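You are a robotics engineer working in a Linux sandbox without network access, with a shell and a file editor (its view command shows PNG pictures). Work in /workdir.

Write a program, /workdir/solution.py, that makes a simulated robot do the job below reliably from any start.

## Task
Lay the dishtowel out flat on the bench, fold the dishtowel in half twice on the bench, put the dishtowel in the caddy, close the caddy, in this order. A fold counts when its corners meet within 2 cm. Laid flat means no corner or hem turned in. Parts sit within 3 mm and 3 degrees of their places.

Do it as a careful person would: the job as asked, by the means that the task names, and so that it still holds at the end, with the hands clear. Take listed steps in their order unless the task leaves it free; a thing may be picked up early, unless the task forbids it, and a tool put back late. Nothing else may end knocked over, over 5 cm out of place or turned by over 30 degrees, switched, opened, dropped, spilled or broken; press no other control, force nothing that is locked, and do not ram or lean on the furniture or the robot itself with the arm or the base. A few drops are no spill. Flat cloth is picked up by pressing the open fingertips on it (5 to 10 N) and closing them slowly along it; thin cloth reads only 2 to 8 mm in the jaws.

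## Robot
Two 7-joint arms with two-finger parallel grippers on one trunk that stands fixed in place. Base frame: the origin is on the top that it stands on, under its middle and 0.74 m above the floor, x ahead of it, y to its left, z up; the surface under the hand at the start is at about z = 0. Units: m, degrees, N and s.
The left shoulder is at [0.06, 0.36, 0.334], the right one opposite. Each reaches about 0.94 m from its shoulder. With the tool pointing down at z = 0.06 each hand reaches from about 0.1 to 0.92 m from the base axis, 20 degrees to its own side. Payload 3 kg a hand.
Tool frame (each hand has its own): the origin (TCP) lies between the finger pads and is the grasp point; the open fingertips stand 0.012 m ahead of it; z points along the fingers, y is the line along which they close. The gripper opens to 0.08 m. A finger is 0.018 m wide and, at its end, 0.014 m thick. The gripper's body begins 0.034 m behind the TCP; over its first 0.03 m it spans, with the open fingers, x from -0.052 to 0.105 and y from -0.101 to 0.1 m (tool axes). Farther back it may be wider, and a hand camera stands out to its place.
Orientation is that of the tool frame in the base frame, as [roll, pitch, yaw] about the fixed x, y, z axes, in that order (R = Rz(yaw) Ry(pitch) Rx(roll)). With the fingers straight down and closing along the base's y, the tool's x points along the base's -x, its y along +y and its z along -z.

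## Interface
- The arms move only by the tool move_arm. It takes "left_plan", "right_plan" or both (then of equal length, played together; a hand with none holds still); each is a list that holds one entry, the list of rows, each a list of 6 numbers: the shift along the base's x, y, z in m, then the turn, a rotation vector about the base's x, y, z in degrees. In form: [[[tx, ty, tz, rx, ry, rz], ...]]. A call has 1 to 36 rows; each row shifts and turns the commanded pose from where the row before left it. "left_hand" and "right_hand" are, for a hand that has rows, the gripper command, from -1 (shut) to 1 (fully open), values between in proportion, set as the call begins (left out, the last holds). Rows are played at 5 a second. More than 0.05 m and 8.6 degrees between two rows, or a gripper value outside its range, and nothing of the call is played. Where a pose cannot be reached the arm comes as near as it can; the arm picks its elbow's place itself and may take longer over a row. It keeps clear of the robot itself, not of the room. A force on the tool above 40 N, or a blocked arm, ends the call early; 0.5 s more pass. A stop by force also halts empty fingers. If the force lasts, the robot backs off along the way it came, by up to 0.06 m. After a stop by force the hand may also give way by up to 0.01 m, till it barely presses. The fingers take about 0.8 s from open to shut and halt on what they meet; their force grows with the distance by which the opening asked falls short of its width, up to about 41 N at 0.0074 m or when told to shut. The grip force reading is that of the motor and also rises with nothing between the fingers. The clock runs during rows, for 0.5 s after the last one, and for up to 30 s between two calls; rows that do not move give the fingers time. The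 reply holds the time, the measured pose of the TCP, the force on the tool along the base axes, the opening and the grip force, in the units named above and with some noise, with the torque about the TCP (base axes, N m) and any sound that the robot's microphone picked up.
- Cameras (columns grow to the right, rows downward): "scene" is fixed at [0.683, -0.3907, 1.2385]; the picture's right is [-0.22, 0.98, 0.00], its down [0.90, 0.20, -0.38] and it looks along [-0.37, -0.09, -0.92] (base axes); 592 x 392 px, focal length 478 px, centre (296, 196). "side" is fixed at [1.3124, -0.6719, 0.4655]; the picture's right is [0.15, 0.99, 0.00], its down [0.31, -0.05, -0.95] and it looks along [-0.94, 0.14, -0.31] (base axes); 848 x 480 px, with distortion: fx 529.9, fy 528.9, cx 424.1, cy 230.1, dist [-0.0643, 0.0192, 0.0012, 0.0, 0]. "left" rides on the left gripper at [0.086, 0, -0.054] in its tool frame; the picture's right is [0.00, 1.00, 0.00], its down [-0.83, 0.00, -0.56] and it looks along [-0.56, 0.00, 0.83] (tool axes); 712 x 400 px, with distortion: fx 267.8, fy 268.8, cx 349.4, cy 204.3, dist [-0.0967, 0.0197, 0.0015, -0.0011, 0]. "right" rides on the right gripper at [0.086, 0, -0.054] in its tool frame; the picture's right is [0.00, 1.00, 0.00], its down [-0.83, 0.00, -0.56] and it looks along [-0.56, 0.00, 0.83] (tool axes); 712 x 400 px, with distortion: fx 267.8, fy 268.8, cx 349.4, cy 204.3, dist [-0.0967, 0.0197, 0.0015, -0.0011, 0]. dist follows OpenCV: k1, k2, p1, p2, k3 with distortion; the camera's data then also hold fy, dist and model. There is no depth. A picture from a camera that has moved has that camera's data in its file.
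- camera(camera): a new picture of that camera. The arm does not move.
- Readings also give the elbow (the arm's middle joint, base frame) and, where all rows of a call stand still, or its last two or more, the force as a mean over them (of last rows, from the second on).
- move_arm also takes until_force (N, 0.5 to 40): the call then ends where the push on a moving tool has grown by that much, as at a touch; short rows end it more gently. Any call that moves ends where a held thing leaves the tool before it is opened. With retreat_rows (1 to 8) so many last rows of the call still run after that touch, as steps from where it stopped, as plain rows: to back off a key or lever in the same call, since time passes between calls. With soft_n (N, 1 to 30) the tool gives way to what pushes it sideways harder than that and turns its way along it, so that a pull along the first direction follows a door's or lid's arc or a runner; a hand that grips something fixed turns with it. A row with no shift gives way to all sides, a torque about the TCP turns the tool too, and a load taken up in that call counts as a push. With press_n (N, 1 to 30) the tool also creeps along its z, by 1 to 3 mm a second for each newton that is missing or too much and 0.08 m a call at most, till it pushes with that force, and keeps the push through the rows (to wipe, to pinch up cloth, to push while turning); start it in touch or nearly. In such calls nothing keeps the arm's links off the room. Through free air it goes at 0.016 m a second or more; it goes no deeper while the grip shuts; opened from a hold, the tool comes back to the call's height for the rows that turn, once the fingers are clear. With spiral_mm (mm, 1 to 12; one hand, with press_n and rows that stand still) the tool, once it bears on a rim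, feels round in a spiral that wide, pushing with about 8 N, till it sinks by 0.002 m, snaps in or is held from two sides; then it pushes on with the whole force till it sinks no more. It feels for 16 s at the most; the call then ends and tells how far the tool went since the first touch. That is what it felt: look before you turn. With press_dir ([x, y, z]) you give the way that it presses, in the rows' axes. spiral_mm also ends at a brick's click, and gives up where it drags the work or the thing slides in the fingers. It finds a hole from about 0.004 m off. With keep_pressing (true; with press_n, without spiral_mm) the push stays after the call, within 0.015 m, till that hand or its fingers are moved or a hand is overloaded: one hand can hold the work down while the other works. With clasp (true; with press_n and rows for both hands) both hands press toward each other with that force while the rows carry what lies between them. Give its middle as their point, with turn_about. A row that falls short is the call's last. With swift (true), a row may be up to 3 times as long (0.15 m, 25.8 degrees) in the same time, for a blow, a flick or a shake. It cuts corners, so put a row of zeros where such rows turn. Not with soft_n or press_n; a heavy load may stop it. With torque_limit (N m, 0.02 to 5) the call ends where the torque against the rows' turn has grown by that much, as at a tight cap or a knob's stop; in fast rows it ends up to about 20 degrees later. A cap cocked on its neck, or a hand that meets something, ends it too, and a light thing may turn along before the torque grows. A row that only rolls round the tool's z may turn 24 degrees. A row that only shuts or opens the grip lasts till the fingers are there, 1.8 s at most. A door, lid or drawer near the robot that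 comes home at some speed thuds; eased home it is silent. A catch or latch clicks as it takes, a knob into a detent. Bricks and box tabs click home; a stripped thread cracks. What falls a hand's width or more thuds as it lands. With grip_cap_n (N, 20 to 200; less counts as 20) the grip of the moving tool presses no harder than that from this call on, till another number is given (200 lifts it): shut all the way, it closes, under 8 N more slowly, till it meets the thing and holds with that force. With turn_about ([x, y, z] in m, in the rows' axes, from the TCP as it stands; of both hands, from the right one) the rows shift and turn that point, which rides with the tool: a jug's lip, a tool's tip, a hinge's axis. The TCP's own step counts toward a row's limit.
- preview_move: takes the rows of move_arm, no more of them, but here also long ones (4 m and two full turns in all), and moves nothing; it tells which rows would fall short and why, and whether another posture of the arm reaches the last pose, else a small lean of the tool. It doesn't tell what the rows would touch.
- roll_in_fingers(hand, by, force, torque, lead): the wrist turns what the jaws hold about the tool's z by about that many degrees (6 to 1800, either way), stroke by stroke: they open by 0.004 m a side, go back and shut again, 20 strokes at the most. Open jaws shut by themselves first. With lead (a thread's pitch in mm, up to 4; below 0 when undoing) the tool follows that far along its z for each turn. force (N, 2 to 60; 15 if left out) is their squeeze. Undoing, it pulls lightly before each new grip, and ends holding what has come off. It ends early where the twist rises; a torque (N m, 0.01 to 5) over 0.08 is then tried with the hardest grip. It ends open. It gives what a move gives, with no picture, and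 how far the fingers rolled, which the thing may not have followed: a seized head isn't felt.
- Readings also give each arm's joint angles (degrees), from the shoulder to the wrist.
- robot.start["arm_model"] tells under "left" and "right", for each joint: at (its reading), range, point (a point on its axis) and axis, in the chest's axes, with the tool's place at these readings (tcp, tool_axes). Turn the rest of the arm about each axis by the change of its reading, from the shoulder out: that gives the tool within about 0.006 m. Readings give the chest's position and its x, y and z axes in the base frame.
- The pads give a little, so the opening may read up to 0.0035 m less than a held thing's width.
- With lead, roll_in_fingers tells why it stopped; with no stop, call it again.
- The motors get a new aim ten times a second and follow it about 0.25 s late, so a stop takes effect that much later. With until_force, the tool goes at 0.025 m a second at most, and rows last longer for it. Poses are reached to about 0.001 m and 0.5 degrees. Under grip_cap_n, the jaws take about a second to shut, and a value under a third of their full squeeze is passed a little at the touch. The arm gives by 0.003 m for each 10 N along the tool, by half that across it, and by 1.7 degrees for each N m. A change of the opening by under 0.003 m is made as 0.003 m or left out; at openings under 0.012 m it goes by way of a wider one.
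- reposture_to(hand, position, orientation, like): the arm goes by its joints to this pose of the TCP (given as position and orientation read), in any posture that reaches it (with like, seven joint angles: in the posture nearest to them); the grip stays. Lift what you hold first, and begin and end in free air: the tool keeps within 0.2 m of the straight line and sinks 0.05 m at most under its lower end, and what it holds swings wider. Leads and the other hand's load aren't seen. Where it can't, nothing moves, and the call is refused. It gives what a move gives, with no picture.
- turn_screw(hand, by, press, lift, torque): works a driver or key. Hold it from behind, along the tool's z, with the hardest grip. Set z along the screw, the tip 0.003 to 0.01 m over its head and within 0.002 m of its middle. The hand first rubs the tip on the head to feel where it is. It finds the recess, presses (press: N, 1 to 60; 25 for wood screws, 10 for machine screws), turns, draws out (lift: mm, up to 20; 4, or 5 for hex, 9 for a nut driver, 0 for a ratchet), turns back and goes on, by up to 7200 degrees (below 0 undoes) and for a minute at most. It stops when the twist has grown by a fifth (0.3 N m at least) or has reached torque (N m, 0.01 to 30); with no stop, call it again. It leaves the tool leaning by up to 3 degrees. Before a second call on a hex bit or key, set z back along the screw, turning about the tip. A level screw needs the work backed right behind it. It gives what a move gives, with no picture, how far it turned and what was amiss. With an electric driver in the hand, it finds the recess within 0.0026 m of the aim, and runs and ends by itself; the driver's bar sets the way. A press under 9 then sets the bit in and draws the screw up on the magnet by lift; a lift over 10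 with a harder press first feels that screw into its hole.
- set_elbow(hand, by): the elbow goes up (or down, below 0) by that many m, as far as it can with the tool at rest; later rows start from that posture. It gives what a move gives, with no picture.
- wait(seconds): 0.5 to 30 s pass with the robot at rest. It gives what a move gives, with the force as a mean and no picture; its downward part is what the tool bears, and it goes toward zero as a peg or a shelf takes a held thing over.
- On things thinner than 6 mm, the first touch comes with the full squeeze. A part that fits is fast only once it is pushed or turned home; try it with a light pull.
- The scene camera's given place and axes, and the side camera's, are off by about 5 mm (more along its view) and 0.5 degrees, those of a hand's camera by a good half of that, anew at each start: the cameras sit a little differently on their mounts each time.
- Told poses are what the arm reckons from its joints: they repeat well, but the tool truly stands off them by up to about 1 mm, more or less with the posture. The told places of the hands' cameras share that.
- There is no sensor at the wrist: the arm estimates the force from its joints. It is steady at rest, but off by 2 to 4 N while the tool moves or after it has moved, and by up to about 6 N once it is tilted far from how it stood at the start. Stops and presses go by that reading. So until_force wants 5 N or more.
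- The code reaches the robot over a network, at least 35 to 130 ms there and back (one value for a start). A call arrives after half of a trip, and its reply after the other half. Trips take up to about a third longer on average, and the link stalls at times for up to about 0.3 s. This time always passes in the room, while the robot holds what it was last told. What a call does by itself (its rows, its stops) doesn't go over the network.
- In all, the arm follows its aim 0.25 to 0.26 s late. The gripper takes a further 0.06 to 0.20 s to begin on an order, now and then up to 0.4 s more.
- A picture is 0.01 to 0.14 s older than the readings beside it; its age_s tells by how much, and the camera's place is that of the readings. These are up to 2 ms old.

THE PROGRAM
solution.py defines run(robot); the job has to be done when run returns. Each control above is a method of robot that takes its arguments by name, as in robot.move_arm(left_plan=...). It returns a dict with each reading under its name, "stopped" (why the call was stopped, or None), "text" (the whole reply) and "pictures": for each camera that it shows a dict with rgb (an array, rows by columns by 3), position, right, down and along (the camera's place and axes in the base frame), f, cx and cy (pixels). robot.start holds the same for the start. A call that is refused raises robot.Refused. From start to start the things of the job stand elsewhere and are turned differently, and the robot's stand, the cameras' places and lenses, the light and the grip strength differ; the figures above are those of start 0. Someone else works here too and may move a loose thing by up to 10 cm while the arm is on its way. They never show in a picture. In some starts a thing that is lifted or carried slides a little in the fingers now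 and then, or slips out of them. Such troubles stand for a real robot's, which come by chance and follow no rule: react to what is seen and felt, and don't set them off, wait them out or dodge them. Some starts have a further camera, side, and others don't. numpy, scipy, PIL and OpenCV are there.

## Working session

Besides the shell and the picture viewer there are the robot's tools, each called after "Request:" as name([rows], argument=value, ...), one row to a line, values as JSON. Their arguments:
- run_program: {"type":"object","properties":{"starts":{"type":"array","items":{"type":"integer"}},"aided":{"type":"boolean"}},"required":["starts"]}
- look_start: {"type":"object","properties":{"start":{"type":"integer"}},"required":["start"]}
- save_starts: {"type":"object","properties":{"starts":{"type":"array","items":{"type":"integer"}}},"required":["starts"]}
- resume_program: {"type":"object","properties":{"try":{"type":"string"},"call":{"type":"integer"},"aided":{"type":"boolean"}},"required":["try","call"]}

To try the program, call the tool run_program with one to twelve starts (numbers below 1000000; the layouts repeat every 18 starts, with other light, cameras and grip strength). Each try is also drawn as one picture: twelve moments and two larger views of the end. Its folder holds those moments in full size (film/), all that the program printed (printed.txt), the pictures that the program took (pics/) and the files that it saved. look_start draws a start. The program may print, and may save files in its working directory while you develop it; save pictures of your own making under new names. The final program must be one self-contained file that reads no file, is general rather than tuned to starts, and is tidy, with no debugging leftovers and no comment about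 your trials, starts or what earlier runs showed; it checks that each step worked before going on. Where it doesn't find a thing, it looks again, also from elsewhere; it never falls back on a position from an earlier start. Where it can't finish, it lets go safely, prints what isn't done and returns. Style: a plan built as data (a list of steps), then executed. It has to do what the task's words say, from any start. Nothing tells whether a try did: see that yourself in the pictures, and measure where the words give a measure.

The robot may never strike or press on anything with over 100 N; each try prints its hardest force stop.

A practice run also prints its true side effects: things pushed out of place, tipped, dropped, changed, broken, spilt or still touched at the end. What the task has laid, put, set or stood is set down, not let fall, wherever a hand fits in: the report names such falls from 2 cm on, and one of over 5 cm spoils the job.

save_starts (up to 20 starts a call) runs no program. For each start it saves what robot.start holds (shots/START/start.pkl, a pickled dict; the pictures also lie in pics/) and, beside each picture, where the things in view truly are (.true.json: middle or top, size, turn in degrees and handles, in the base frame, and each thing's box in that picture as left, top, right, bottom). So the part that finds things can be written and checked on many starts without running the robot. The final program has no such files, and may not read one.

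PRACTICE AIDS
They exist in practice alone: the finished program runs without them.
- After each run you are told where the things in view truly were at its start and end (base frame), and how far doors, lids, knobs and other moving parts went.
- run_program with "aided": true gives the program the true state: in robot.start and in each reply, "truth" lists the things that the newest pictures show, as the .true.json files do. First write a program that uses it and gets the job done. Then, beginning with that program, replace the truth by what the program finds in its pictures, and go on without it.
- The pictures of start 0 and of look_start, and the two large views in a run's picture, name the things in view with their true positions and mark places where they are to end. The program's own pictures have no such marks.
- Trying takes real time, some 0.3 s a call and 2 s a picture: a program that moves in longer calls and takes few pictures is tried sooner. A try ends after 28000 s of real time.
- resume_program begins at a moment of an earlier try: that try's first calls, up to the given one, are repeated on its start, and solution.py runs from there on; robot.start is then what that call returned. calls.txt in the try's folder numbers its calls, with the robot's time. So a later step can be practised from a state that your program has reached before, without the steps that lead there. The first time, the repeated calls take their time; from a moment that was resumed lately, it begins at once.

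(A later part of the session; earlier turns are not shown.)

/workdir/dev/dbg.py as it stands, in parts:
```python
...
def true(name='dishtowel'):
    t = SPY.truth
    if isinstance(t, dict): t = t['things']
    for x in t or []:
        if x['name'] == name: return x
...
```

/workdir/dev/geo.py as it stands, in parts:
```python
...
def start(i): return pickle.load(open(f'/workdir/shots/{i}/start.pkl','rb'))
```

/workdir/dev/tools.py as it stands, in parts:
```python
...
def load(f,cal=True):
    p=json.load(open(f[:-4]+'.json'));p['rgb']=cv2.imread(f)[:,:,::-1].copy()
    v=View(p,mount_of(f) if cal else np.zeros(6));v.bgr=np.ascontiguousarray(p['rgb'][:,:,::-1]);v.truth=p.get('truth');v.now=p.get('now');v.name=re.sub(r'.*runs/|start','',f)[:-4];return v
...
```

```bash
cd /workdir && cat src/b_vision.py && cat dev/dbg.py dev/tools.py && cat lg mont.py
```

```text
# ---------------------------------------------------------------- pictures

class View:
    """A picture with its camera. mount is the camera's shift (m) and turn (rad) on its holder."""

    def __init__(self, picture, mount=np.zeros(6)):
        self.rgb = cv2.GaussianBlur(np.asarray(picture["rgb"], np.float32), (0, 0), 0.7)
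        self.told = np.array(picture["position"]), np.array([picture["right"], picture["down"], picture["along"]])
        self.matrix = np.array([[picture["f"], 0, picture["cx"]],
                                [0, picture.get("fy", picture["f"]), picture["cy"]], [0, 0, 1]], float)
        self.dist = np.array(picture.get("dist", [0] * 5), float)
        self.remount(mount)

    def remount(self, mount):
        self.origin = self.told[0] + mount[:3] @ self.told[1]
        self.axes = Rotation.from_rotvec(np.array(mount[3:])).as_matrix() @ self.told[1]

    def project(self, points):
        q = (np.asarray(points, float) - self.origin) @ self.axes.T
        depth = np.maximum(q[..., 2], 1e-6)
        x, y = q[..., 0] / depth, q[..., 1] / depth
        k1, k2, p1, p2, k3 = self.dist
        r = np.minimum(x * x + y * y, 5.0)
        s = 1 + r * (k1 + r * (k2 + r * k3))
        u = x * s + 2 * p1 * x * y + p2 * (r + 2 * x * x)
        v = y * s + p1 * (r + 2 * y * y) + 2 * p2 * x * y
        return np.stack([u, v], -1) * self.matrix.diagonal()[:2] + self.matrix[:2, 2] - 0.5

    def sights(self, pixels):
        """The lines of sight through pixels, in the camera's axes."""
        flat = np.asarray(pixels, float).reshape(-1, 1, 2) + 0.5
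        flat = cv2.undistortPointsIter(flat, self.matrix, self.dist, None, None, (3, 30, 1e-9)).reshape(-1, 2)
        return np.c_[flat, np.ones(len(flat))]

    def on_level(self, sights, z):
        d = sights @ self.axes
        return self.origin[:2] + d[:, :2] * ((z - self.origin[2]) / np.minimum(d[:, 2:], -1e-3))

    def in_the_clear(self, pixels):
        """Which pixels lie away from the picture's border and from the hand's own fingers."""
        u, v = np.asarray(pixels, float).T
        right, down = ((np.c_[u, v] - self.matrix[:2, 2]) / self.matrix[0, 0]).T
        fingers = (down > 0.29) & (np.abs(right) < 0.35 + 0.9 * down)
        return (u > 3) & (v > 3) & (u < self.rgb.shape[1] - 4) & (v < self.rgb.shape[0] - 4) & ~fingers

    def yellow(self):
        r, g, b = np.moveaxis(self.rgb, -1, 0)
        return (np.minimum(r, g) - b) / (np.maximum(r, g) + 8)

    def teal_shapes(self):
        """For each teal thing, the lines of sight that graze it."""
        r, g, b = np.moveaxis(self.rgb, -1, 0)
        teal = np.minimum(g, b) - r
        labels, count = ndimage.label(teal > 0.22 * (np.maximum(g, b) + 8))
        edge = cv2.resize(teal - 0.5 * ndimage.grey_dilation(teal, 5), None, fx=3, fy=3, interpolation=cv2.INTER_CUBIC)
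        covered = ndimage.binary_dilation(self.yellow() > 0.25, iterations=2)
        shapes = []
        for label in np.nonzero(np.bincount(labels.ravel())[1:] > 1200)[0] + 1:
            blob = np.kron(labels == label, np.ones((3, 3), np.uint8))
            inner, outer = (change(blob, np.ones((11, 11))) > 0 for change in (cv2.erode, cv2.dilate))
            mask = (inner | (outer & (edge > 0))).astype(np.uint8)
            ring = max(cv2.findContours(mask, cv2.RETR_EXTERNAL, cv2.CHAIN_APPROX_NONE)[0], key=len)[::6, 0]
            pixels = (ring - 1) / 3
            usable = self.in_the_clear(pixels) & ~covered[ring[:, 1] // 3, ring[:, 0] // 3]
            shapes.append(Shape(self, self.sights(pixels), usable))
        return shapes

    def from_above(self, image, low, high, z, cell):
        x, y = np.meshgrid(np.arange(low[0], high[0], cell), np.arange(low[1], high[1], cell), indexing="ij")
        pixels = self.project(np.stack([x, y, np.full_like(x, z)], -1)).astype(np.float32)
        return cv2.remap(image, pixels[..., 0], pixels[..., 1], cv2.INTER_LINEAR)


class Shape:
    """The silhouette of the caddy or of its lid."""

    def __init__(self, view, sights, usable):
        self.view, self.sights, self.seen = view, sights[usable], usable.mean()
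        centre, size, angle = cv2.minAreaRect(view.on_level(sights, 0.03).astype(np.float32))
        self.rough = Box(np.array(centre), angle + (0 if size[0] > size[1] else 90))

    def misfit(self, box, heights):
        return np.min([outside_box(self.view.on_level(self.sights, z), box) for z in np.linspace(*heights, 4)], 0)

    def fit(self, heights):
        """The best place for a box that spans these heights, and how far the silhouette is off it."""
        best = optimize.least_squares(lambda v: self.misfit(Box(v[:2], v[2]), heights),
                                      np.r_[self.rough.centre, self.rough.yaw], loss="soft_l1", f_scale=0.001,
                                      x_scale=[0.001, 0.001, 0.5])
        return Box(best.x[:2], near(best.x[2], 0, 180)), float(np.percentile(np.abs(best.fun), 70))


def camera_mount(shapes, box, heights):
    """How a hand camera sits on its holder, from its views of one box."""
    scale = np.array([0.003] * 3 + [0.005] * 3 + [0.001, 0.001, 0.5, 0.0005])

    def misfit(v):
        mount, place = (v * scale)[:6], (v * scale)[6:]
        for shape in shapes:
            shape.view.remount(mount)
        moved = Box(box.centre + place[:2], box.yaw + place[2])
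        return np.concatenate([(shape.misfit(moved, heights) - place[3]) / 0.001 for shape in shapes]
                              + [v[:6], v[9:]])

    return (optimize.least_squares(misfit, np.zeros(10), loss="soft_l1").x * scale)[:6]


Corner = namedtuple("Corner", "tip inward flaw sides")


class Outline:
    """The towel's silhouette, taken as lying at height z."""

    CELL = 0.001

    def __init__(self, view, z=CLOTH):
        self.view, self.z, self.area = view, z, 0.0
        yellow = view.yellow()
        pixels = np.argwhere(yellow > 0.38)[::7]
        if len(pixels) < 40:
            return
        spots = view.on_level(view.sights(pixels[:, ::-1]), z)
        on_bench = (spots[:, 0] < BENCH_FRONT) & (np.linalg.norm(spots - view.origin[:2], axis=1) < 0.7)
        if on_bench.sum() < 40:
            return
        level = 0.55 * np.median(yellow[tuple(pixels[on_bench].T)])
        self.low = spots[on_bench].min(0) - 0.03
        self.high = np.minimum(spots[on_bench].max(0) + 0.03, [BENCH_FRONT + 0.004, np.inf])
        top = view.from_above(yellow, self.low, self.high, z, self.CELL)
        labels, count = ndimage.label(top > level)
        sizes = np.bincount(labels[top > max(level, 0.38)], minlength=count + 1)
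        if sizes.max() < 1000:
            return
        self.mask = ndimage.binary_fill_holes(labels == sizes.argmax())
        self.points = self.low + np.argwhere(self.mask) * self.CELL
        self.area, self.centre = len(self.points) * self.CELL ** 2, self.points.mean(0)
        self.depth = ndimage.distance_transform_edt(np.pad(self.mask, 1))[1:-1, 1:-1] * self.CELL
        ring = max(cv2.findContours(self.mask.astype(np.uint8), cv2.RETR_EXTERNAL, cv2.CHAIN_APPROX_NONE)[0], key=len)
        ring = ndimage.gaussian_filter1d(ring[:, 0, ::-1].astype(float), 1.0, axis=0, mode="wrap")
        if cv2.contourArea(ring.astype(np.float32), True) < 0:
            ring = ring[::-1]
        ring = np.r_[ring, ring[:1]]
        run = np.r_[0, np.cumsum(np.linalg.norm(np.diff(ring, axis=0), axis=1))]
        ring = np.stack([np.interp(np.arange(int(run[-1])), run, ring[:, i]) for i in (0, 1)], 1)
        self.ring = self.low + ring * self.CELL

    def sample(self, image, points):
        return ndimage.map_coordinates(image, np.moveaxis((points - self.low) / self.CELL, -1, 0), order=1)

    def corner_at(self, i):
        """The corner at this point of the ring. Its flaw is small where two straight hems meet squarely."""
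        count, sides = len(self.ring), []
        for sign in (-1, 1):
            part = self.ring[(i + sign * np.arange(6, 45)) % count]
            middle = part.mean(0)
            way = np.linalg.svd(part - middle, full_matrices=False)[2][0]
            way *= np.sign(way @ (part[-1] - part[0]))
            sides.append((middle, way, np.abs((part - middle) @ [way[1], -way[0]]).max()))
        (m, u, crooked_u), (k, v, crooked_v) = sides
        angle = (bearing(u) - bearing(v)) % 360
        tip, blunt = self.ring[i], 0.02
        if 20 < angle < 160:
            crossing = m + u * np.linalg.solve(np.c_[u, -v], k - m)[0]
            blunt = np.linalg.norm(self.ring[(i + np.arange(-8, 9)) % count] - crossing, axis=1).min()
            tip = crossing if blunt < 0.005 else tip
        flaw = abs(angle - 90) / 10 + blunt / 0.002 + max(crooked_u, crooked_v) / 0.001
        inward = unit(self.points[np.linalg.norm(self.points - tip, axis=1) < 0.06].mean(0) - tip)
        return Corner(tip, inward, flaw, (u, v))

    def corners(self):
        bend = 0
        for span in (10, 25):
            u, v = np.roll(self.ring, span, 0) - self.ring, np.roll(self.ring, -span, 0) - self.ring
            bend = bend + np.degrees(np.arctan2(u[:, 1], u[:, 0]) - np.arctan2(v[:, 1], v[:, 0])) % 360 / 2
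        peaks = np.nonzero((bend == ndimage.minimum_filter1d(bend, 31, mode="wrap")) & (bend < 145))[0]
        return sorted((self.corner_at(i) for i in peaks), key=lambda corner: corner.flaw)

    def farthest(self, point):
        return self.corner_at(int(np.linalg.norm(self.ring - point[:2], axis=1).argmax()))

    def seams(self):
        """How much darker than the cloth around it each spot is: hems and folds show as dark lines."""
        light = np.log(self.view.rgb[..., :2].mean(2) + 4)
        light = self.view.from_above(light, self.low, self.high, self.z, self.CELL)
        weight = (self.depth > 0.003).astype(np.float32)
        fine, broad = (cv2.GaussianBlur(light * weight, (0, 0), s) / (cv2.GaussianBlur(weight, (0, 0), s) + 1e-6)
                       for s in (1.3, 7))
        return (broad - fine) * weight

    def hem_in_view(self, tip, way, length=0.24):
        """The share of a hem that nothing covers, followed from its corner."""
        seams = self.seams()
        seams[self.mask & (self.depth <= 0.003)] = 1
        along, across = np.arange(0, length, 0.004), np.arange(-0.04, 0.0401, 0.001)
        strip = tip + along[:, None, None] * way + across[:, None] * np.array([-way[1], way[0]])
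        best = np.where(np.abs(across) < 0.004, 0.0, -np.inf)
        for row in np.clip(self.sample(seams, strip) / 0.04, 0, 1):
            best = np.maximum(best, ndimage.maximum_filter1d(best, 3) - 0.2) + row
        return best.max() / len(along)

    def oblong(self):
        """The smallest rectangle round it: middle, direction of its length (towards +y), length and width."""
        centre, size, angle = cv2.minAreaRect(self.ring.astype(np.float32))
        return np.array(centre), heading(near(angle + (0 if size[0] > size[1] else 90), 90, 180)), max(size), min(size)

    def edge(self, start, way, breadth=0.02):
        """Where the outline ends on a line from a point inside."""
        offset = self.ring - start
        ahead = offset @ way
        chosen = ahead[(np.abs(offset @ [way[1], -way[0]]) < breadth) & (ahead > 0)]
        if not len(chosen):
            raise Trouble("the towel's edge is not where it should be")
        return start + way * np.median(chosen[chosen > chosen.max() - 0.015])




import time as _time, json as _json, os as _os, re as _re
START = int((_re.findall(r'start(\d+)', _os.getcwd()) or [0])[0])
RUN = int((_re.findall(r'runs.(\d+)', _os.getcwd()) or [0])[0])
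_T0 = _time.time()
SPY = None
def log(*a):
    with open('log.txt', 'a') as f: print(*[round(x, 4) if isinstance(x, float) else x.round(4).tolist() if isinstance(x, np.ndarray) else x for x in a], file=f)
def true(name='dishtowel'):
    t = SPY.truth
    if isinstance(t, dict): t = t['things']
    for x in t or []:
        if x['name'] == name: return x
def log_corners(tag):
    t = true()
    if t: log('TRUE', tag, (np.array(t['own_corners']) * 1000).round().astype(int).tolist(), t['lies_open'], t['top_z'])
def log_box(kind, box):
    t = true('caddy' if kind == 'caddy' else 'caddy lid')
    log('BOX', kind, box.centre, box.yaw, *(['err', (box.centre - t['centre'][:2]) * 1000, near(box.yaw - t['yaw'] + 90, 0, 180), 'z', t['centre'][2], t['tilt']] if t else []))
class Spy:
    """development wrapper: logs every call"""
    def __init__(s, robot):
        global SPY
        SPY = s
        s._r = robot; s.start = robot.start; s.Refused = robot.Refused; s.n = 0; s.truth = robot.start.get('truth'); s.t = robot.start['time']
    def __getattr__(s, name):
        def call(**k):
            try: r = getattr(s._r, name)(**k)
            except s.Refused as e:
                log('REFUSED', name, str(e)[:200]); raise
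            s.n += 1
            if r.get('truth'): s.truth = r['truth']
            s.t = r.get('time', s.t)
            head = f"[{s.n} t={s.t:.1f} rt={_time.time()-_T0:.0f}]"
            if name == 'camera':
                t = true()
                log(head, 'pic', k['camera'], *([t['own_corners'], t['lies_open'], t['top_z']] if t else []))
                p = r['pictures'][k['camera']]
                cv2.imwrite(f"v{s.n:03d}_{k['camera']}.png", np.ascontiguousarray(p['rgb'][:, :, ::-1]))
                _json.dump({**{a: np.asarray(b).tolist() for a, b in p.items() if a != 'rgb'}, 'truth': s.truth,
                            'now': {a: b for a, b in r.items() if a.endswith(('_position', '_orientation', '_gap'))}},
                           open(f"v{s.n:03d}_{k['camera']}.json", 'w'))
            elif name == 'preview_move': log(head, r['text'])
            else:
                hs = [h for h in ('left', 'right') if h + '_plan' in k or k.get('hand') == h] or ['left', 'right']
                o = {a: b for a, b in k.items() if not a.endswith('_plan') and a not in ('position', 'orientation', 'like')}
                extra = [l for l in r['text'].split('\n') if l and not l.startswith(('time', 'left_', 'right_', 'chest', 'stopped')) and 'joints allow' not in l]
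                log(head, *[f"{h[0].upper()}{np.round(r[h+'_position'],4 if 'until_force' in k or 'press_n' in k else 3).tolist()} F{r[h+'_contact_force'][2]} g{r[h+'_finger_gap']*1000:.1f}/{r[h+'_finger_force']:.0f} j{r[h+'_joint angles'][2]:.0f}" for h in hs],
                    ' '.join(f'{a}={b:.2f}' if isinstance(b,float) else f'{a}={b}' for a, b in o.items()), ('STOP ' + r['stopped'][8:75]) if r['stopped'] else '', *[l[l.find('(')+1:][:130] if 'out of reach' in l else l for l in extra])
                if (r['stopped'] and 'as much as' not in r['stopped']) or any('out of reach' in l for l in extra): log('    joints', *[r[h+'_joint angles'] for h in hs])
            return r
        return call
def side_picture():
    if 'side' in SPY.start['pictures']: SPY.camera(camera='side')


import sys,glob,json,re,os
sys.path.insert(0,'/workdir')
from mont import mont
exec(open('/workdir/src/a_motion.py').read()+open('/workdir/src/b_vision.py').read())
def mount_of(f):
    try: t=open(os.path.dirname(f)+'/log.txt').read()
    except OSError: return np.zeros(6)
    m=re.findall(r'MOUNT (\[.*?\])',t)
    return np.array(json.loads(m[-1]))/1000 if m and f.endswith('right.png') else np.zeros(6)
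def load(f,cal=True):
    p=json.load(open(f[:-4]+'.json'));p['rgb']=cv2.imread(f)[:,:,::-1].copy()
    v=View(p,mount_of(f) if cal else np.zeros(6));v.bgr=np.ascontiguousarray(p['rgb'][:,:,::-1]);v.truth=p.get('truth');v.now=p.get('now');v.name=re.sub(r'.*runs/|start','',f)[:-4];return v
def thing(v,name='dishtowel'):
    t=v.truth
    if isinstance(t,dict): t=t['things']
    for x in t or []:
        if x['name']==name: return x
def top(v,box=(.12,.58,-.75,-.1),cell=.0015,z=CLOTH,marks=True):
    im=v.from_above(v.bgr,(box[0],box[2]),(box[1],box[3]),z,cell)
    im=np.clip(im*(190/max(np.percentile(im,80),1)),0,255).astype(np.uint8)
    t=thing(v)
    if t and marks:
        for i,c in enumerate(t['own_corners']):
            q=v.on_level(v.sights(v.project(np.array([c]))),z)[0]
            q=(int((q[1]-box[2])/cell),int((q[0]-box[0])/cell));cv2.circle(im,q,2,(0,0,255),-1);cv2.putText(im,str(i),(q[0]+3,q[1]),0,.4,(255,0,0))
    return im
def dirs(run): return sorted(glob.glob(f'/workdir/runs/{run}_start*'),key=lambda d:int(d.split('start')[-1]))
def tagged(d,tag):
    """the pictures that precede log lines starting with tag"""
    out=[];last=None
    for l in open(d+'/log.txt'):
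        m=re.match(r'\[(\d+) .*\] pic (\w+)',l)
        if m: last=f'{d}/v{int(m[1]):03d}_{m[2]}.png'
        elif re.match(tag,l) and last and last not in out: out.append(last)
    return out
def sheet(fs,cols=4,out='/workdir/m1.png',raw=None,**k):
    V=[load(f) for f in fs]
    cv2.imwrite(out,mont([v.bgr if raw else top(v,**k) for v in V],cols,raw,[v.name for v in V]))
#!/bin/bash
sed 's/ rt=[0-9]*//; s/ \(left\|right\)_hand=[-0-9.]*//g; s/, /,/g; s/STOP in row [0-9]* ([a-z ]*): the force on the tool changed.*/TOUCH/' runs/$1/log.txt | cut -c1-${2:-190}
import sys,cv2,numpy as np
def mont(ims,cols,w=None,labels=None):
    if w: ims=[cv2.resize(i,(w,int(i.shape[0]*w/i.shape[1])),interpolation=cv2.INTER_AREA if w<i.shape[1] else cv2.INTER_CUBIC) for i in ims]
    H=max(i.shape[0] for i in ims);W=max(i.shape[1] for i in ims)
    rows=(len(ims)+cols-1)//cols
    out=np.zeros((rows*H,cols*W,3),np.uint8)
    for k,i in enumerate(ims):
        r,c=divmod(k,cols)
        out[r*H:r*H+i.shape[0],c*W:c*W+i.shape[1]]=i
        if labels: cv2.putText(out,str(labels[k]),(c*W+4,r*H+16),0,0.5,(0,0,255),1,cv2.LINE_AA)
    return out
if __name__=='__main__':
    out,cols,w=sys.argv[1],int(sys.argv[2]),int(sys.argv[3])
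    fs=sys.argv[4:]
    cv2.imwrite(out,mont([cv2.imread(f) for f in fs],cols,w,[f[-28:] for f in fs]))
```

```bash
cd /workdir && wc dev/*.py && cat dev/e4.py && cat dev/p1.py
```

```text
  263  1395 12002 dev/core.py
   57   407  3503 dev/dbg.py
   58   477  3456 dev/e1.py
   39   329  2272 dev/e10.py
   27   251  1664 dev/e11.py
   24   125  1234 dev/e2.py
   29   123  1286 dev/e3.py
  101   755  5546 dev/e4.py
   22   170  1259 dev/e5.py
   24   174  1238 dev/e6.py
   26   166  1396 dev/e7.py
   28   249  1707 dev/e8.py
   30   228  1654 dev/e9.py
   18    32  1074 dev/geo.py
   33    90  1755 dev/kin.py
   65   248  3355 dev/lib0.py
   21   142  1043 dev/p1.py
   38   128  1984 dev/tools.py
  903  5489 47428 total
def lifted(q, z): return q._replace(p=np.array([q.p[0], q.p[1], z]))
def grip_pose(tip, inward, prefer, depth=0.05, lean=0, dip=2):
    yaw = near(bearing(inward) + 90, prefer, 180)
    return at(tip + depth * inward, 0, yaw, lean, dip * np.sign(heading(yaw + 90) @ inward))
def pinch(a, poses, gap=0.06, f=8, top=.03):
    a.move({h: [lifted(q, .10), lifted(q, top)] for h, q in poses.items()}, {h: gap for h in poses}, swing=True)
    for h, q in poses.items():
        if np.linalg.norm(a.position(h) - lifted(q, top).p) > .006: log('SHORT', h); raise Trouble('short')
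    for _ in range(4):
        a.rest(poses, 3, press_n=f)
        if all(a.now[h + '_contact_force'][2] > 5 for h in poses): break
    a.rest(poses, 1, gap=0)
    for h in poses: a.picture(h)
    a.move({h: lifted(a.pose(h), a.position(h)[2] + .03) for h in poses})
    return all(a.gap(h) > .0015 for h in poses)
def held(a, *hands):
    for h in hands:
        if a.gap(h) < .0012: raise Trouble(h + ' lost')
def release(a, hands):
    a.move({h: lifted(a.pose(h), .022) for h in hands}, step=.01, until_force=6) if 0 else a.move({h: lifted(a.pose(h), .028) for h in hands})
    a.rest(hands, 1, gap=0.06)
    a.move({h: lifted(a.pose(h), .12) for h in hands})
def stretch(a, x, z, guess, yawl, yawr, lean=0):
    a.move({'left': at([x, -.22], z, yawl, lean), 'right': at([x, -.22 - guess], z, yawr)})
    held(a, 'left', 'right')
    a.move({'right': at([x, -.22 - guess - .14], z, yawr)}, until_force=5, step=0.01)
    held(a, 'left', 'right')
    span = a.position('left')[1] - a.position('right')[1] - 0.008
    log('span', span)
    return span
def carry(a, way, yl, yr, yawl, yawr):
    a.move({'left': [at([x, yl], z, yawl, l) for x, z, l in way], 'right': [at([x, yr], z, yawr) for x, z, l in way]}, step=0.04)
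    held(a, 'left', 'right')
BACK = [(.5, .27, 0), (.46, .19, 0), (.38, .1, 0), (.26, .045, 0)]
FORTH = [(.26, .27, 0), (.30, .19, 0), (.38, .1, 0), (.50, .045, 0)]
def unfold(s, a):
    t = s.thing(); c = np.array(t['centre'][:2])
    a.move({'right': [at(c + [0.03, 0.0], 0.28, -60, -25)], 'left': at([.45, .15], .3, -85, 35)}, swing=True)
    o = Outline(a.picture('right'))
    K = [k for k in o.corners() if k.tip[1] > -0.97]
    for k in sorted(K, key=flaw)[:3]:
        log('first', k.tip.round(3), flaw(k))
        q = grip_pose(k.tip, k.inward, -70)
        if pinch(a, {'right': q}, top=.05): break
    a.move({'right': [lifted(a.pose('right'), .2), at([.25, -.62], .35, -30), at([.38, -.4], .5, 0), at([.38, -.21], .5, 0)]})
    a.rest(['right'], 2)
    held(a, 'right')
    v = a.picture('left')
    share = v.yellow() > .35
    lab, n = ndimage.label(share); share = lab == np.bincount(lab[share]).argmax()
    d = v.rays(np.argwhere(share)[:, ::-1])
    low = np.percentile((v.origin + d * ((-.21 - v.origin[1]) / d[:, 1])[:, None])[:, 2], 0.2)
    L = .5 - low; log('hang', L)
    a.move({'right': [at([.38, -.21], L + .01, 0), at([.38, -.21 - .45 * L], .55 * L, 0), at([.38, -.22 - L], .10, 0)]})
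    held(a, 'right')
    a.move({'left': at([.38, -.2], .24, -80, -15)})
    o = Outline(a.picture('left'))
    k = o.farthest(a.position('right'))
    patch = o.zero + np.argwhere(o.mask) * o.CELL
    inward = unit(patch[np.linalg.norm(patch - k.tip, axis=1) < .065].mean(0) - k.tip)
    log('tip', k.tip.round(3), flaw(k), bearing(inward))
    if not pinch(a, {'left': grip_pose(k.tip, inward, -20)}): raise Trouble('tip missed')
    way = BACK; yawr = 0
    for turn in range(4):
        far = np.linalg.norm(a.position('left') - a.position('right'))
        span = stretch(a, way[0][0] + (-.03 if way is BACK else .03), .31, far - .03, 0, yawr)
        a.picture('side') if 'side' in s.start['pictures'] else 0
        carry(a, way, -.22, -.22 - span, 0, yawr)
        release(a, ['right'])
        a.move({'right': at([.44, -.48], .28, 0, -22)})
        o = Outline(a.picture('right'))
        here = a.position('left')[:2]
        best = None
        for k in o.corners():
            dist = np.linalg.norm(k.tip - here)
            side = max(k.sides, key=lambda w: w @ (here - k.tip))
            seen = o.hem_in_view(k.tip, side, .24)
            if flaw(k) < 6: log('  cand', k.tip.round(3), 'flaw %.1f dist %.3f seen %.2f aim %.0f' % (flaw(k), dist, seen, near(bearing(side) - bearing(here - k.tip), 0)))
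            if flaw(k) < 4 and .30 < dist < .385 and seen > .7 and side @ unit(here - k.tip) > .9: best = k
        if best: break
        k = o.farthest(here)
        patch = o.zero + np.argwhere(o.mask) * o.CELL
        inward = unit(patch[np.linalg.norm(patch - k.tip, axis=1) < .065].mean(0) - k.tip)
        if not pinch(a, {'right': grip_pose(k.tip, inward, 0)}, top=.04): raise Trouble('far tip missed')
        way = FORTH if way is BACK else BACK
    else: raise Trouble('no long hem')
    log('WAY', 'back' if way is BACK else 'forth')
    q = grip_pose(best.tip, best.inward, 0)
    if not pinch(a, {'right': q}): raise Trouble('B missed')
    yawr = 0
    a.move({'left': at([.40, -.22], .18, 0), 'right': at([.40, -.52], .2, q.yaw / 2)})
    span = stretch(a, .48, .34, .30, 0, yawr)
    a.picture('side') if 'side' in s.start['pictures'] else 0
    carry(a, [(.58, .33, 20), (.58, .16, 20), (.48, .07, 10), (.25, .035, 0)], -.24, -.24 - span, -30, yawr)
    release(a, ['left', 'right'])
    a.move({'left': at([.42, .05], .3, -60), 'right': at([.38, -.42], .32, 0, -22)})
    a.picture('right')
def run(robot):
    s = Spy(robot); a = Arms(s)
    try: unfold(s, a)
    except Trouble as e: log('TROUBLE', e)
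def lifted(q, z): return q._replace(p=np.array([q.p[0], q.p[1], z]))
def pinch_flat(a, poses, gap=0.06, f=8, layers=1, pic=True):
    top = .015 + .004 * layers
    a.move({h: [lifted(q, .07), lifted(q, top + .01)] for h, q in poses.items()}, {h: gap for h in poses}, swing=True)
    a.move({h: lifted(q, top) for h, q in poses.items()})
    for h, q in poses.items():
        if np.linalg.norm(a.position(h) - lifted(q, top).p) > .006: log('SHORT', h); raise Trouble('short')
    for _ in range(4):
        a.rest(poses, 3, press_n=f)
        if all(a.now[h + '_contact_force'][2] > f - 2.5 for h in poses): break
    a.rest(poses, 1, gap=0)
    if pic:
        for h in poses: a.picture(h)
def corners(s): return np.array(s.thing()['own_corners'])[:, :2]
def look(s, a, y=-.42):
    a.move({'left': at([.42, .05], .3, -40), 'right': at([.40, y], .32, 0, -22)})
    a.picture('right')
    return corners(s)
def named(C):
    c = C.mean(0); f = lambda sx, sy: C[np.argmax((C - c) @ [sx, sy])]
    return f(1, 1), f(1, -1), f(-1, 1), f(-1, -1)
```

View /workdir/start0/pics/000_scene.png

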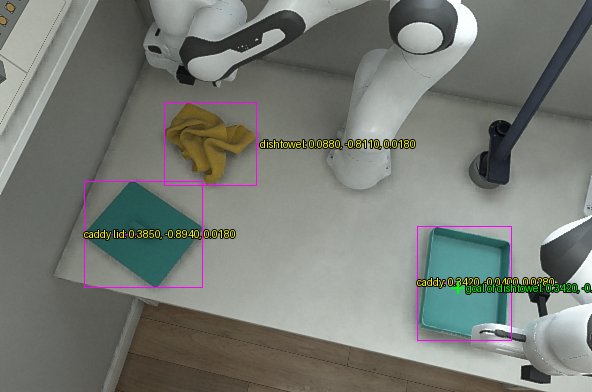

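View /workdir/start0/pics/000_side.png

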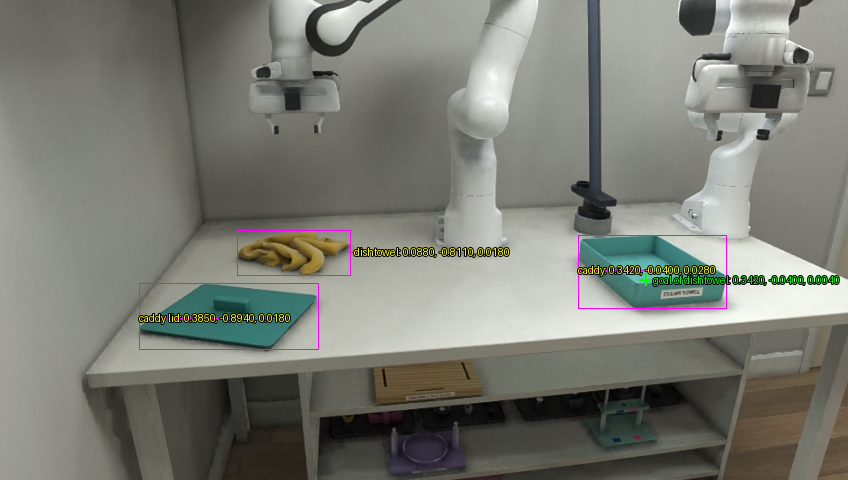

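```bash
cd /workdir && python3 - <<'E'
import json,glob,pickle,numpy as np
for i in range(18):
    f=glob.glob(f'shots/{i}/**/*scene*.true.json',recursive=True)[0]
    t=json.load(open(f))
    if isinstance(t,dict): t=t['things']
    d={x['name']:x for x in t}
    s=pickle.load(open(f'shots/{i}/start.pkl','rb'))
    T=d.get('dishtowel');C=d.get('caddy');L=d.get('caddy lid')
    f=lambda x:(np.round(x['centre'][:2],3).tolist(),round(x['yaw'])) if x else None
    print(i,'T',f(T),np.round(T['size'],2).tolist() if T else None,'C',f(C),'L',f(L),'R',np.round(s['right_position'],2).tolist(),'Lf',np.round(s['left_position'],2).tolist(), list(s['pictures']))
print(d)
E
cat dev/e9.py dev/e10.py dev/e11.py dev/e8.py
```

```text
def spread(s, tag=''):
    C = np.array(s.thing()['own_corners'])[[1, 2, 3, 0]]
    D = ((C - C.mean(0)) * 1000).round().astype(int)
    log(tag, 'SPREAD %.0f' % (1000 * np.linalg.norm(C[:, None, :2] - C[:, :2], axis=2).max()), 'x', D[:, 0], 'y', D[:, 1], 'z', (C[:, 2] * 1000).astype(int), C.mean(0).round(3))
def run(robot):
    s = Spy(robot); a = Arms(s); a.yaw['left'] = -40
    a.move({'left': at([.42, .35], .3, -40)})
    q = at([.37, -.42], 0, 0)
    a.move({'right': [lifted(q, .07), lifted(q, .023)]}, {'right': .08})
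    a.rest(['right'], 4, press_n=6)
    a.play({'right': [[.01, -.005, 0, 0, 0, 0]] * 6}, press_n=6)
    a.move({'right': [lifted(a.pose('right'), .06), at([.42, -.42], .2, 0, -22)]})
    a.picture('right'); C = corners(s); log(C)
    gap, roll = .055, -6
    y0 = C[:, 1].max(); x = .425
    take = gap - .006
    q = at([x, y0 + .003 - gap / 2], 0, 0, 0, roll)
    a.move({'right': [lifted(q, .07), lifted(q, .03)]}, {'right': gap})
    a.move({'right': lifted(q, .02)})
    a.rest(['right'], 5, press_n=8)
    a.rest(['right'], 1, gap=0)
    a.picture('right'); C = corners(s); log(C)
    y1 = C[:, 1].min(); m = y1 + .205; h = .2 - take
    a.move({'right': [at([x, m + .09], .08, 0), at([x, m], h + .015, 0)]}, step=.03)
    a.picture('side'); log(corners(s))
    a.move({'right': [at([x, m - .08], .09, 0, 0, 8), at([x, y1 + take + .008], .042, 0, 0, 12)]}, step=.03)
    a.picture('side'); a.picture('right')
    a.rest(['right'], 1, gap=.05)
    a.move({'right': [at([x, y1 + take - .015], .06, 0), at([x, y1 + take - .035], .1, 0), at([.45, -.52], .2, 0, -22)]})
    a.picture('side'); a.picture('right'); spread(s)
def spread(s, tag=''):
    C = np.array(s.thing()['own_corners'])[[1, 2, 3, 0]]
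    D = ((C - C.mean(0)) * 1000).round().astype(int)
    log(tag, 'SPREAD %.0f' % (1000 * np.linalg.norm(C[:, None, :2] - C[:, :2], axis=2).max()), 'x', D[:, 0], 'y', D[:, 1], 'z', (C[:, 2] * 1000).astype(int), C.mean(0).round(3))
def turn(a, c0, a0, c1, a1):
    pose = lambda t, z: at((1 - t) * np.array(c0) + t * np.array(c1) + .0985 * heading(a0 + t * (a1 - a0)), z, a0 + t * (a1 - a0) - 90)
    a.move({'left': [pose(0, .12), pose(0, .048)]}, {'left': .03})
    a.rest(['left'], 1, gap=0)
    a.move({'left': [pose(t, .048) for t in np.linspace(0, 1, 13)[1:]]})
    a.rest(['left'], 1, gap=.03)
    a.move({'left': [pose(1, .12), at([.42, .35], .3, -40)]})
def run(robot):
    s = Spy(robot); a = Arms(s); a.yaw['left'] = -40
    o = Outline(a.picture('right')); spread(s, 'before')
    if RUN == 30: turn(a, [.342, -.04], 90, [.39, -.04], 0)
    gap, roll = .06, -12
    y0 = np.percentile(o.ring[:, 1], 90) - .003; x = o.centre[0]
    q = at([x, y0 + .003 - gap / 2], 0, 0, 0, roll)
    a.move({'right': [lifted(q, .07), lifted(q, .035)]}, {'right': gap})
    a.move({'right': lifted(q, .025)})
    a.rest(['right'], 6, press_n=8)
    a.rest(['right'], 1, gap=0)
    if RUN == 29:
        legs = [[(.39, -.36, .05, 0), (.38, -.24, .105, 0), (.38, -.10, .11, 0), (.38, .02, .125, 0)],
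            [(.36, .015, .14, 35), (.345, -.01, .14, 75), (.335, -.04, .14, 105)],
            [(.305, -.045, .10, 100), (.28, -.045, .06, 92), (.268, -.045, .035, 90)]]
    else:
        legs = [[(.39, -.39, .05, 0), (.39, -.27, .105, 0), (.39, -.13, .105, 0)],
            [(.39, -.06, .085, 0), (.39, .0, .06, 0)], [(.39, .035, .045, 0), (.39, .042, .034, 0)]]
    for leg in legs:
        a.move({'right': [at([x, y], z, yaw, 0, roll * min(1, (z - .02) / .06)) for x, y, z, yaw in leg]}, step=.02)
        a.picture('side'); spread(s, 'leg')
    a.rest(['right'], 1, gap=.04)
    a.move({'right': [lifted(a.pose('right'), .1), at([.342, -.02], .22, 90, -22) if RUN == 29 else at([.41, -.04], .22, 0, -22)]})
    a.picture('right'); spread(s)
    if RUN == 30:
        a.move({'right': at([.42, -.5], .25, 0)})
        turn(a, [.39, -.04], 0, [.342, -.04], 90)
        a.picture('side'); spread(s)
def show(s, tag=''):
    C = np.array(s.thing()['own_corners'])
    log(tag, (C * 1000).round().astype(int).tolist())
def run(robot):
    s = Spy(robot); a = Arms(s); a.yaw['left'] = -60
    gap, inset, roll = [(.05, -.003, 3), (.045, .016, 0), (.06, -.003, 3)][RUN - 31]
    a.picture('right'); C = corners(s); show(s)
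    FL, FR, BL, BR = named(C)
    a.reposture('right', at([.36, -.58], .2, -60))
    take = gap + inset
    P = {'left': at([BL[0] + inset + gap / 2, BL[1] - .045], 0, -90, 0, roll), 'right': at([BR[0] + inset + gap / 2, BR[1] + .045], 0, -90, 0, roll)}
    a.move({h: [lifted(q, .1), lifted(q, .028)] for h, q in P.items()}, {h: gap for h in P})
    a.move({h: lifted(q, .018) for h, q in P.items()})
    a.rest(P, 5, press_n=8)
    a.rest(P, 1, gap=0)
    a.picture('left'); a.picture('right'); a.picture('side'); show(s, 'pinched')
    FL, FR, _, _ = named(corners(s)); T = {'left': FL, 'right': FR}
    dy = {'left': FL[1] - BL[1] - .006, 'right': FR[1] - BR[1] - .006}; d = np.mean(list(dy.values()))
    way = lambda h, x, z, k, r: at([T[h][0] + x, P[h].p[1] + k * d], z, -90, 0, r)
    a.move({h: [way(h, -.21, .06, .2, 0), way(h, -.15, .165 - take, .5, 0)] for h in P}, step=.025)
    a.picture('side'); show(s, 'apex')
    a.move({h: [way(h, -.1, .075, .8, -8), way(h, -take, .033, 1, -12)] for h in P}, step=.025)
    a.picture('side'); a.picture('left'); show(s, 'down')
    a.rest(P, 1, gap=.05)
    a.move({h: [way(h, -take + .02, .05, 1, 0), way(h, -take + .035, .09, 1, 0)] for h in P})
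    a.move({'left': at([.42, .1], .3, -40), 'right': at([.45, -.42], .25, 0, -22)})
    a.picture('side'); a.picture('right'); show(s, 'end')
def spread(s, tag=''):
    C = np.array(s.thing()['own_corners'])[[0, 3, 2, 1]]
    D = ((C - C.mean(0)) * 1000).round().astype(int)
    log(tag, 'SPREAD %.0f' % (1000 * np.linalg.norm(C[:, None, :2] - C[:, :2], axis=2).max()), 'x', D[:, 0], 'y', D[:, 1], 'z', (C[:, 2] * 1000).astype(int))
def cycle(s, a, gap, roll, way, dx=0):
    a.move({'right': at([.42, -.42], .2, 0, -22)})
    o = Outline(a.picture('right')); spread(s, 'before')
    y0 = np.percentile(o.ring[:, 1], 10) + .003; x = o.centre[0] + dx
    q = at([x, y0 - .003 + gap / 2], 0, 0, 0, roll)
    a.move({'right': [lifted(q, .07), lifted(q, .035)]}, {'right': gap})
    a.move({'right': lifted(q, .025)})
    a.rest(['right'], 6, press_n=8)
    a.rest(['right'], 1, gap=0)
    for leg in way:
        a.move({'right': [at([.39 + dx, y if y < -.2 else q.p[1] + y], z, 0, 0, r) for y, z, r in leg]}, step=.03)
        a.picture('side'); spread(s, 'leg')
    a.rest(['right'], 1, gap=.05)
    a.move({'right': lifted(a.pose('right'), .1)})
def run(robot):
    s = Spy(robot); a = Arms(s); a.yaw['left'] = -40
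    a.reposture('right', at([.40, -.42], .2, 0))
    full = lambda r: [[(.06, .11, r), (.12, .24, r), (-.22, .24, r)], [(-.23, .19, r), (-.29, .14, r), (-.36, .07, r), (-.42, .03, r), (-.46, .028, r)]]
    part = lambda r: [[(0, .09, r), (-.04, .09, r)], [(-.08, .03, r), (-.1, .028, r)]]
    if RUN == 24: cycle(s, a, .045, 15, full(15)); cycle(s, a, .045, 15, full(15))
    if RUN == 25: cycle(s, a, .06, 12, full(12)); cycle(s, a, .06, 12, part(12))
    if RUN == 26: cycle(s, a, .06, 12, full(12), .03); cycle(s, a, .035, 18, full(18))
    a.move({'right': at([.42, -.42], .2, 0, -22)})
    a.picture('right'); spread(s, 'after')Traceback (most recent call last):
  File "<stdin>", line 10, in <module>
  File "<stdin>", line 9, in <lambda>
KeyError: 'yaw'
```

```bash
cd /workdir && python3 - <<'E'
import json,glob,pickle,numpy as np
for i in range(18):
    f=glob.glob(f'shots/{i}/**/*scene*.true.json',recursive=True)[0]
    t=json.load(open(f))
    if isinstance(t,dict): t=t['things']
    d={x['name']:x for x in t}
    s=pickle.load(open(f'shots/{i}/start.pkl','rb'))
    T=d.get('dishtowel');C=d.get('caddy');L=d.get('caddy lid')
    f=lambda x:(np.round(x['centre'][:2],3).tolist(),x.get('yaw')) if x else None
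    print(i,'T',f(T),'C',f(C),'L',f(L),'R',np.round(s['right_position'],2).tolist(),'Lf',np.round(s['left_position'],2).tolist(), 'side' in s['pictures'])
print(d)
E
python3 mont.py m1.png 4 480 $(for i in $(seq 0 15); do ls shots/$i/pics/*scene.png 2>/dev/null || ls shots/$i/*scene.png; done)
```

```text
0 T ([0.088, -0.811], None) C ([0.342, -0.04], 90.0) L ([0.385, -0.894], 159.0) R [0.07, -0.78, 0.31] Lf [0.53, -0.03, 0.35] True
1 T ([0.083, -0.719], None) C ([0.342, 0.06], 90.0) L ([0.391, -0.618], 14.0) R [0.35, -0.4, 0.31] Lf [0.48, -0.03, 0.34] True
2 T ([0.108, -0.677], None) C ([0.342, 0.06], 90.0) L ([0.364, -0.649], 167.0) R [0.41, -0.55, 0.31] Lf [0.66, -0.0, 0.25] True
3 T ([0.064, -0.778], None) C ([0.342, -0.04], 90.0) L ([0.391, -0.8], 3.0) R [0.37, -0.53, 0.32] Lf [0.59, -0.01, 0.29] True
4 T ([0.073, -0.829], None) C ([0.342, -0.04], 90.0) L ([0.376, -0.8], 20.0) R [0.37, -0.56, 0.31] Lf [0.56, -0.05, 0.28] True
5 T ([0.11, -0.911], None) C ([0.342, -0.04], 90.0) L ([0.379, -0.809], -177.0) R [0.07, -0.78, 0.33] Lf [0.53, -0.08, 0.35] True
6 T ([0.093, -0.714], None) C ([0.342, 0.06], 90.0) L ([0.377, -0.786], -5.0) R [0.07, -0.78, 0.34] Lf [0.53, -0.09, 0.3] True
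7 T ([0.111, -0.711], None) C ([0.342, 0.06], 90.0) L ([0.38, -0.706], 91.0) R [0.38, -0.55, 0.3] Lf [0.56, -0.03, 0.32] True
8 T ([0.051, -0.827], None) C ([0.342, -0.04], 90.0) L ([0.38, -0.807], 6.0) R [0.07, -0.78, 0.31] Lf [0.6, -0.01, 0.3] True
9 T ([0.06, -0.843], None) C ([0.342, -0.04], 90.0) L ([0.38, -0.883], -175.0) R [0.38, -0.53, 0.31] Lf [0.56, -0.05, 0.32] True
10 T ([0.062, -0.774], None) C ([0.342, 0.06], 90.0) L ([0.404, -0.651], -5.0) R [0.35, -0.52, 0.29] Lf [0.48, -0.08, 0.24] True
11 T ([0.089, -0.807], None) C ([0.342, -0.04], 90.0) L ([0.381, -0.84], 18.0) R [0.36, -0.53, 0.3] Lf [0.51, -0.05, 0.33] True
12 T ([0.055, -0.812], None) C ([0.342, -0.04], 90.0) L ([0.388, -0.76], 90.0) R [0.44, -0.49, 0.34] Lf [0.59, -0.01, 0.28] True
13 T ([0.094, -0.846], None) C ([0.342, -0.04], 90.0) L ([0.352, -0.787], -7.0) R [0.07, -0.78, 0.3] Lf [0.58, -0.07, 0.34] True
14 T ([0.07, -0.833], None) C ([0.342, -0.04], 90.0) L ([0.362, -0.816], 173.0) R [0.07, -0.78, 0.26] Lf [0.55, -0.08, 0.35] True
15 T ([0.103, -0.791], None) C ([0.342, 0.06], 90.0) L ([0.347, -0.703], 177.0) R [0.07, -0.78, 0.33] Lf [0.48, -0.01, 0.35] True
16 T ([0.065, -0.84], None) C ([0.342, -0.04], 90.0) L ([0.361, -0.727], 7.0) R [0.07, -0.78, 0.27] Lf [0.58, -0.1, 0.25] True
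17 T ([0.091, -0.832], None) C ([0.342, -0.04], 90.0) L ([0.393, -0.824], -106.0) R [0.07, -0.78, 0.29] Lf [0.55, -0.11, 0.3] True
{'dishtowel': {'name': 'dishtowel', 'centre': [0.091, -0.832, 0.018], 'corners': [[0.201, -0.764, 0.003], [0.001, -0.742, 0.018], [0.009, -0.956, 0.003], [0.107, -0.951, 0.016]], 'top_z': 0.054, 'own_corners': [[0.109, -0.912, 0.003], [0.201, -0.764, 0.003], [0.008, -0.744, 0.003], [0.009, -0.956, 0.003]], 'lies_open': 0.3, 'box': [152, 189, 226, 246]}, 'bench': {'name': 'bench', 'top': [0.152, -0.335, 0.0], 'size': [1.49, 0.78], 'yaw': 90.0}, 'towel box': {'name': 'towel box', 'top': [0.342, -0.04, 0.004], 'size': [0.194, 0.254], 'yaw': 90.0}, 'caddy lid': {'name': 'caddy lid', 'centre': [0.393, -0.824, 0.018], 'size': [0.2, 0.26, 0.036], 'yaw': -106.0, 'tilt': 0, 'foot_top_z': [0.0, 0.036], 'box': [201, 245, 277, 337]}, 'caddy': {'name': 'caddy', 'centre': [0.342, -0.04, 0.028], 'size': [0.2, 0.26, 0.055], 'yaw': 90.0, 'tilt': 0, 'foot_top_z': [0.0, 0.055], 'box': [359, 115, 444, 196]}}
```

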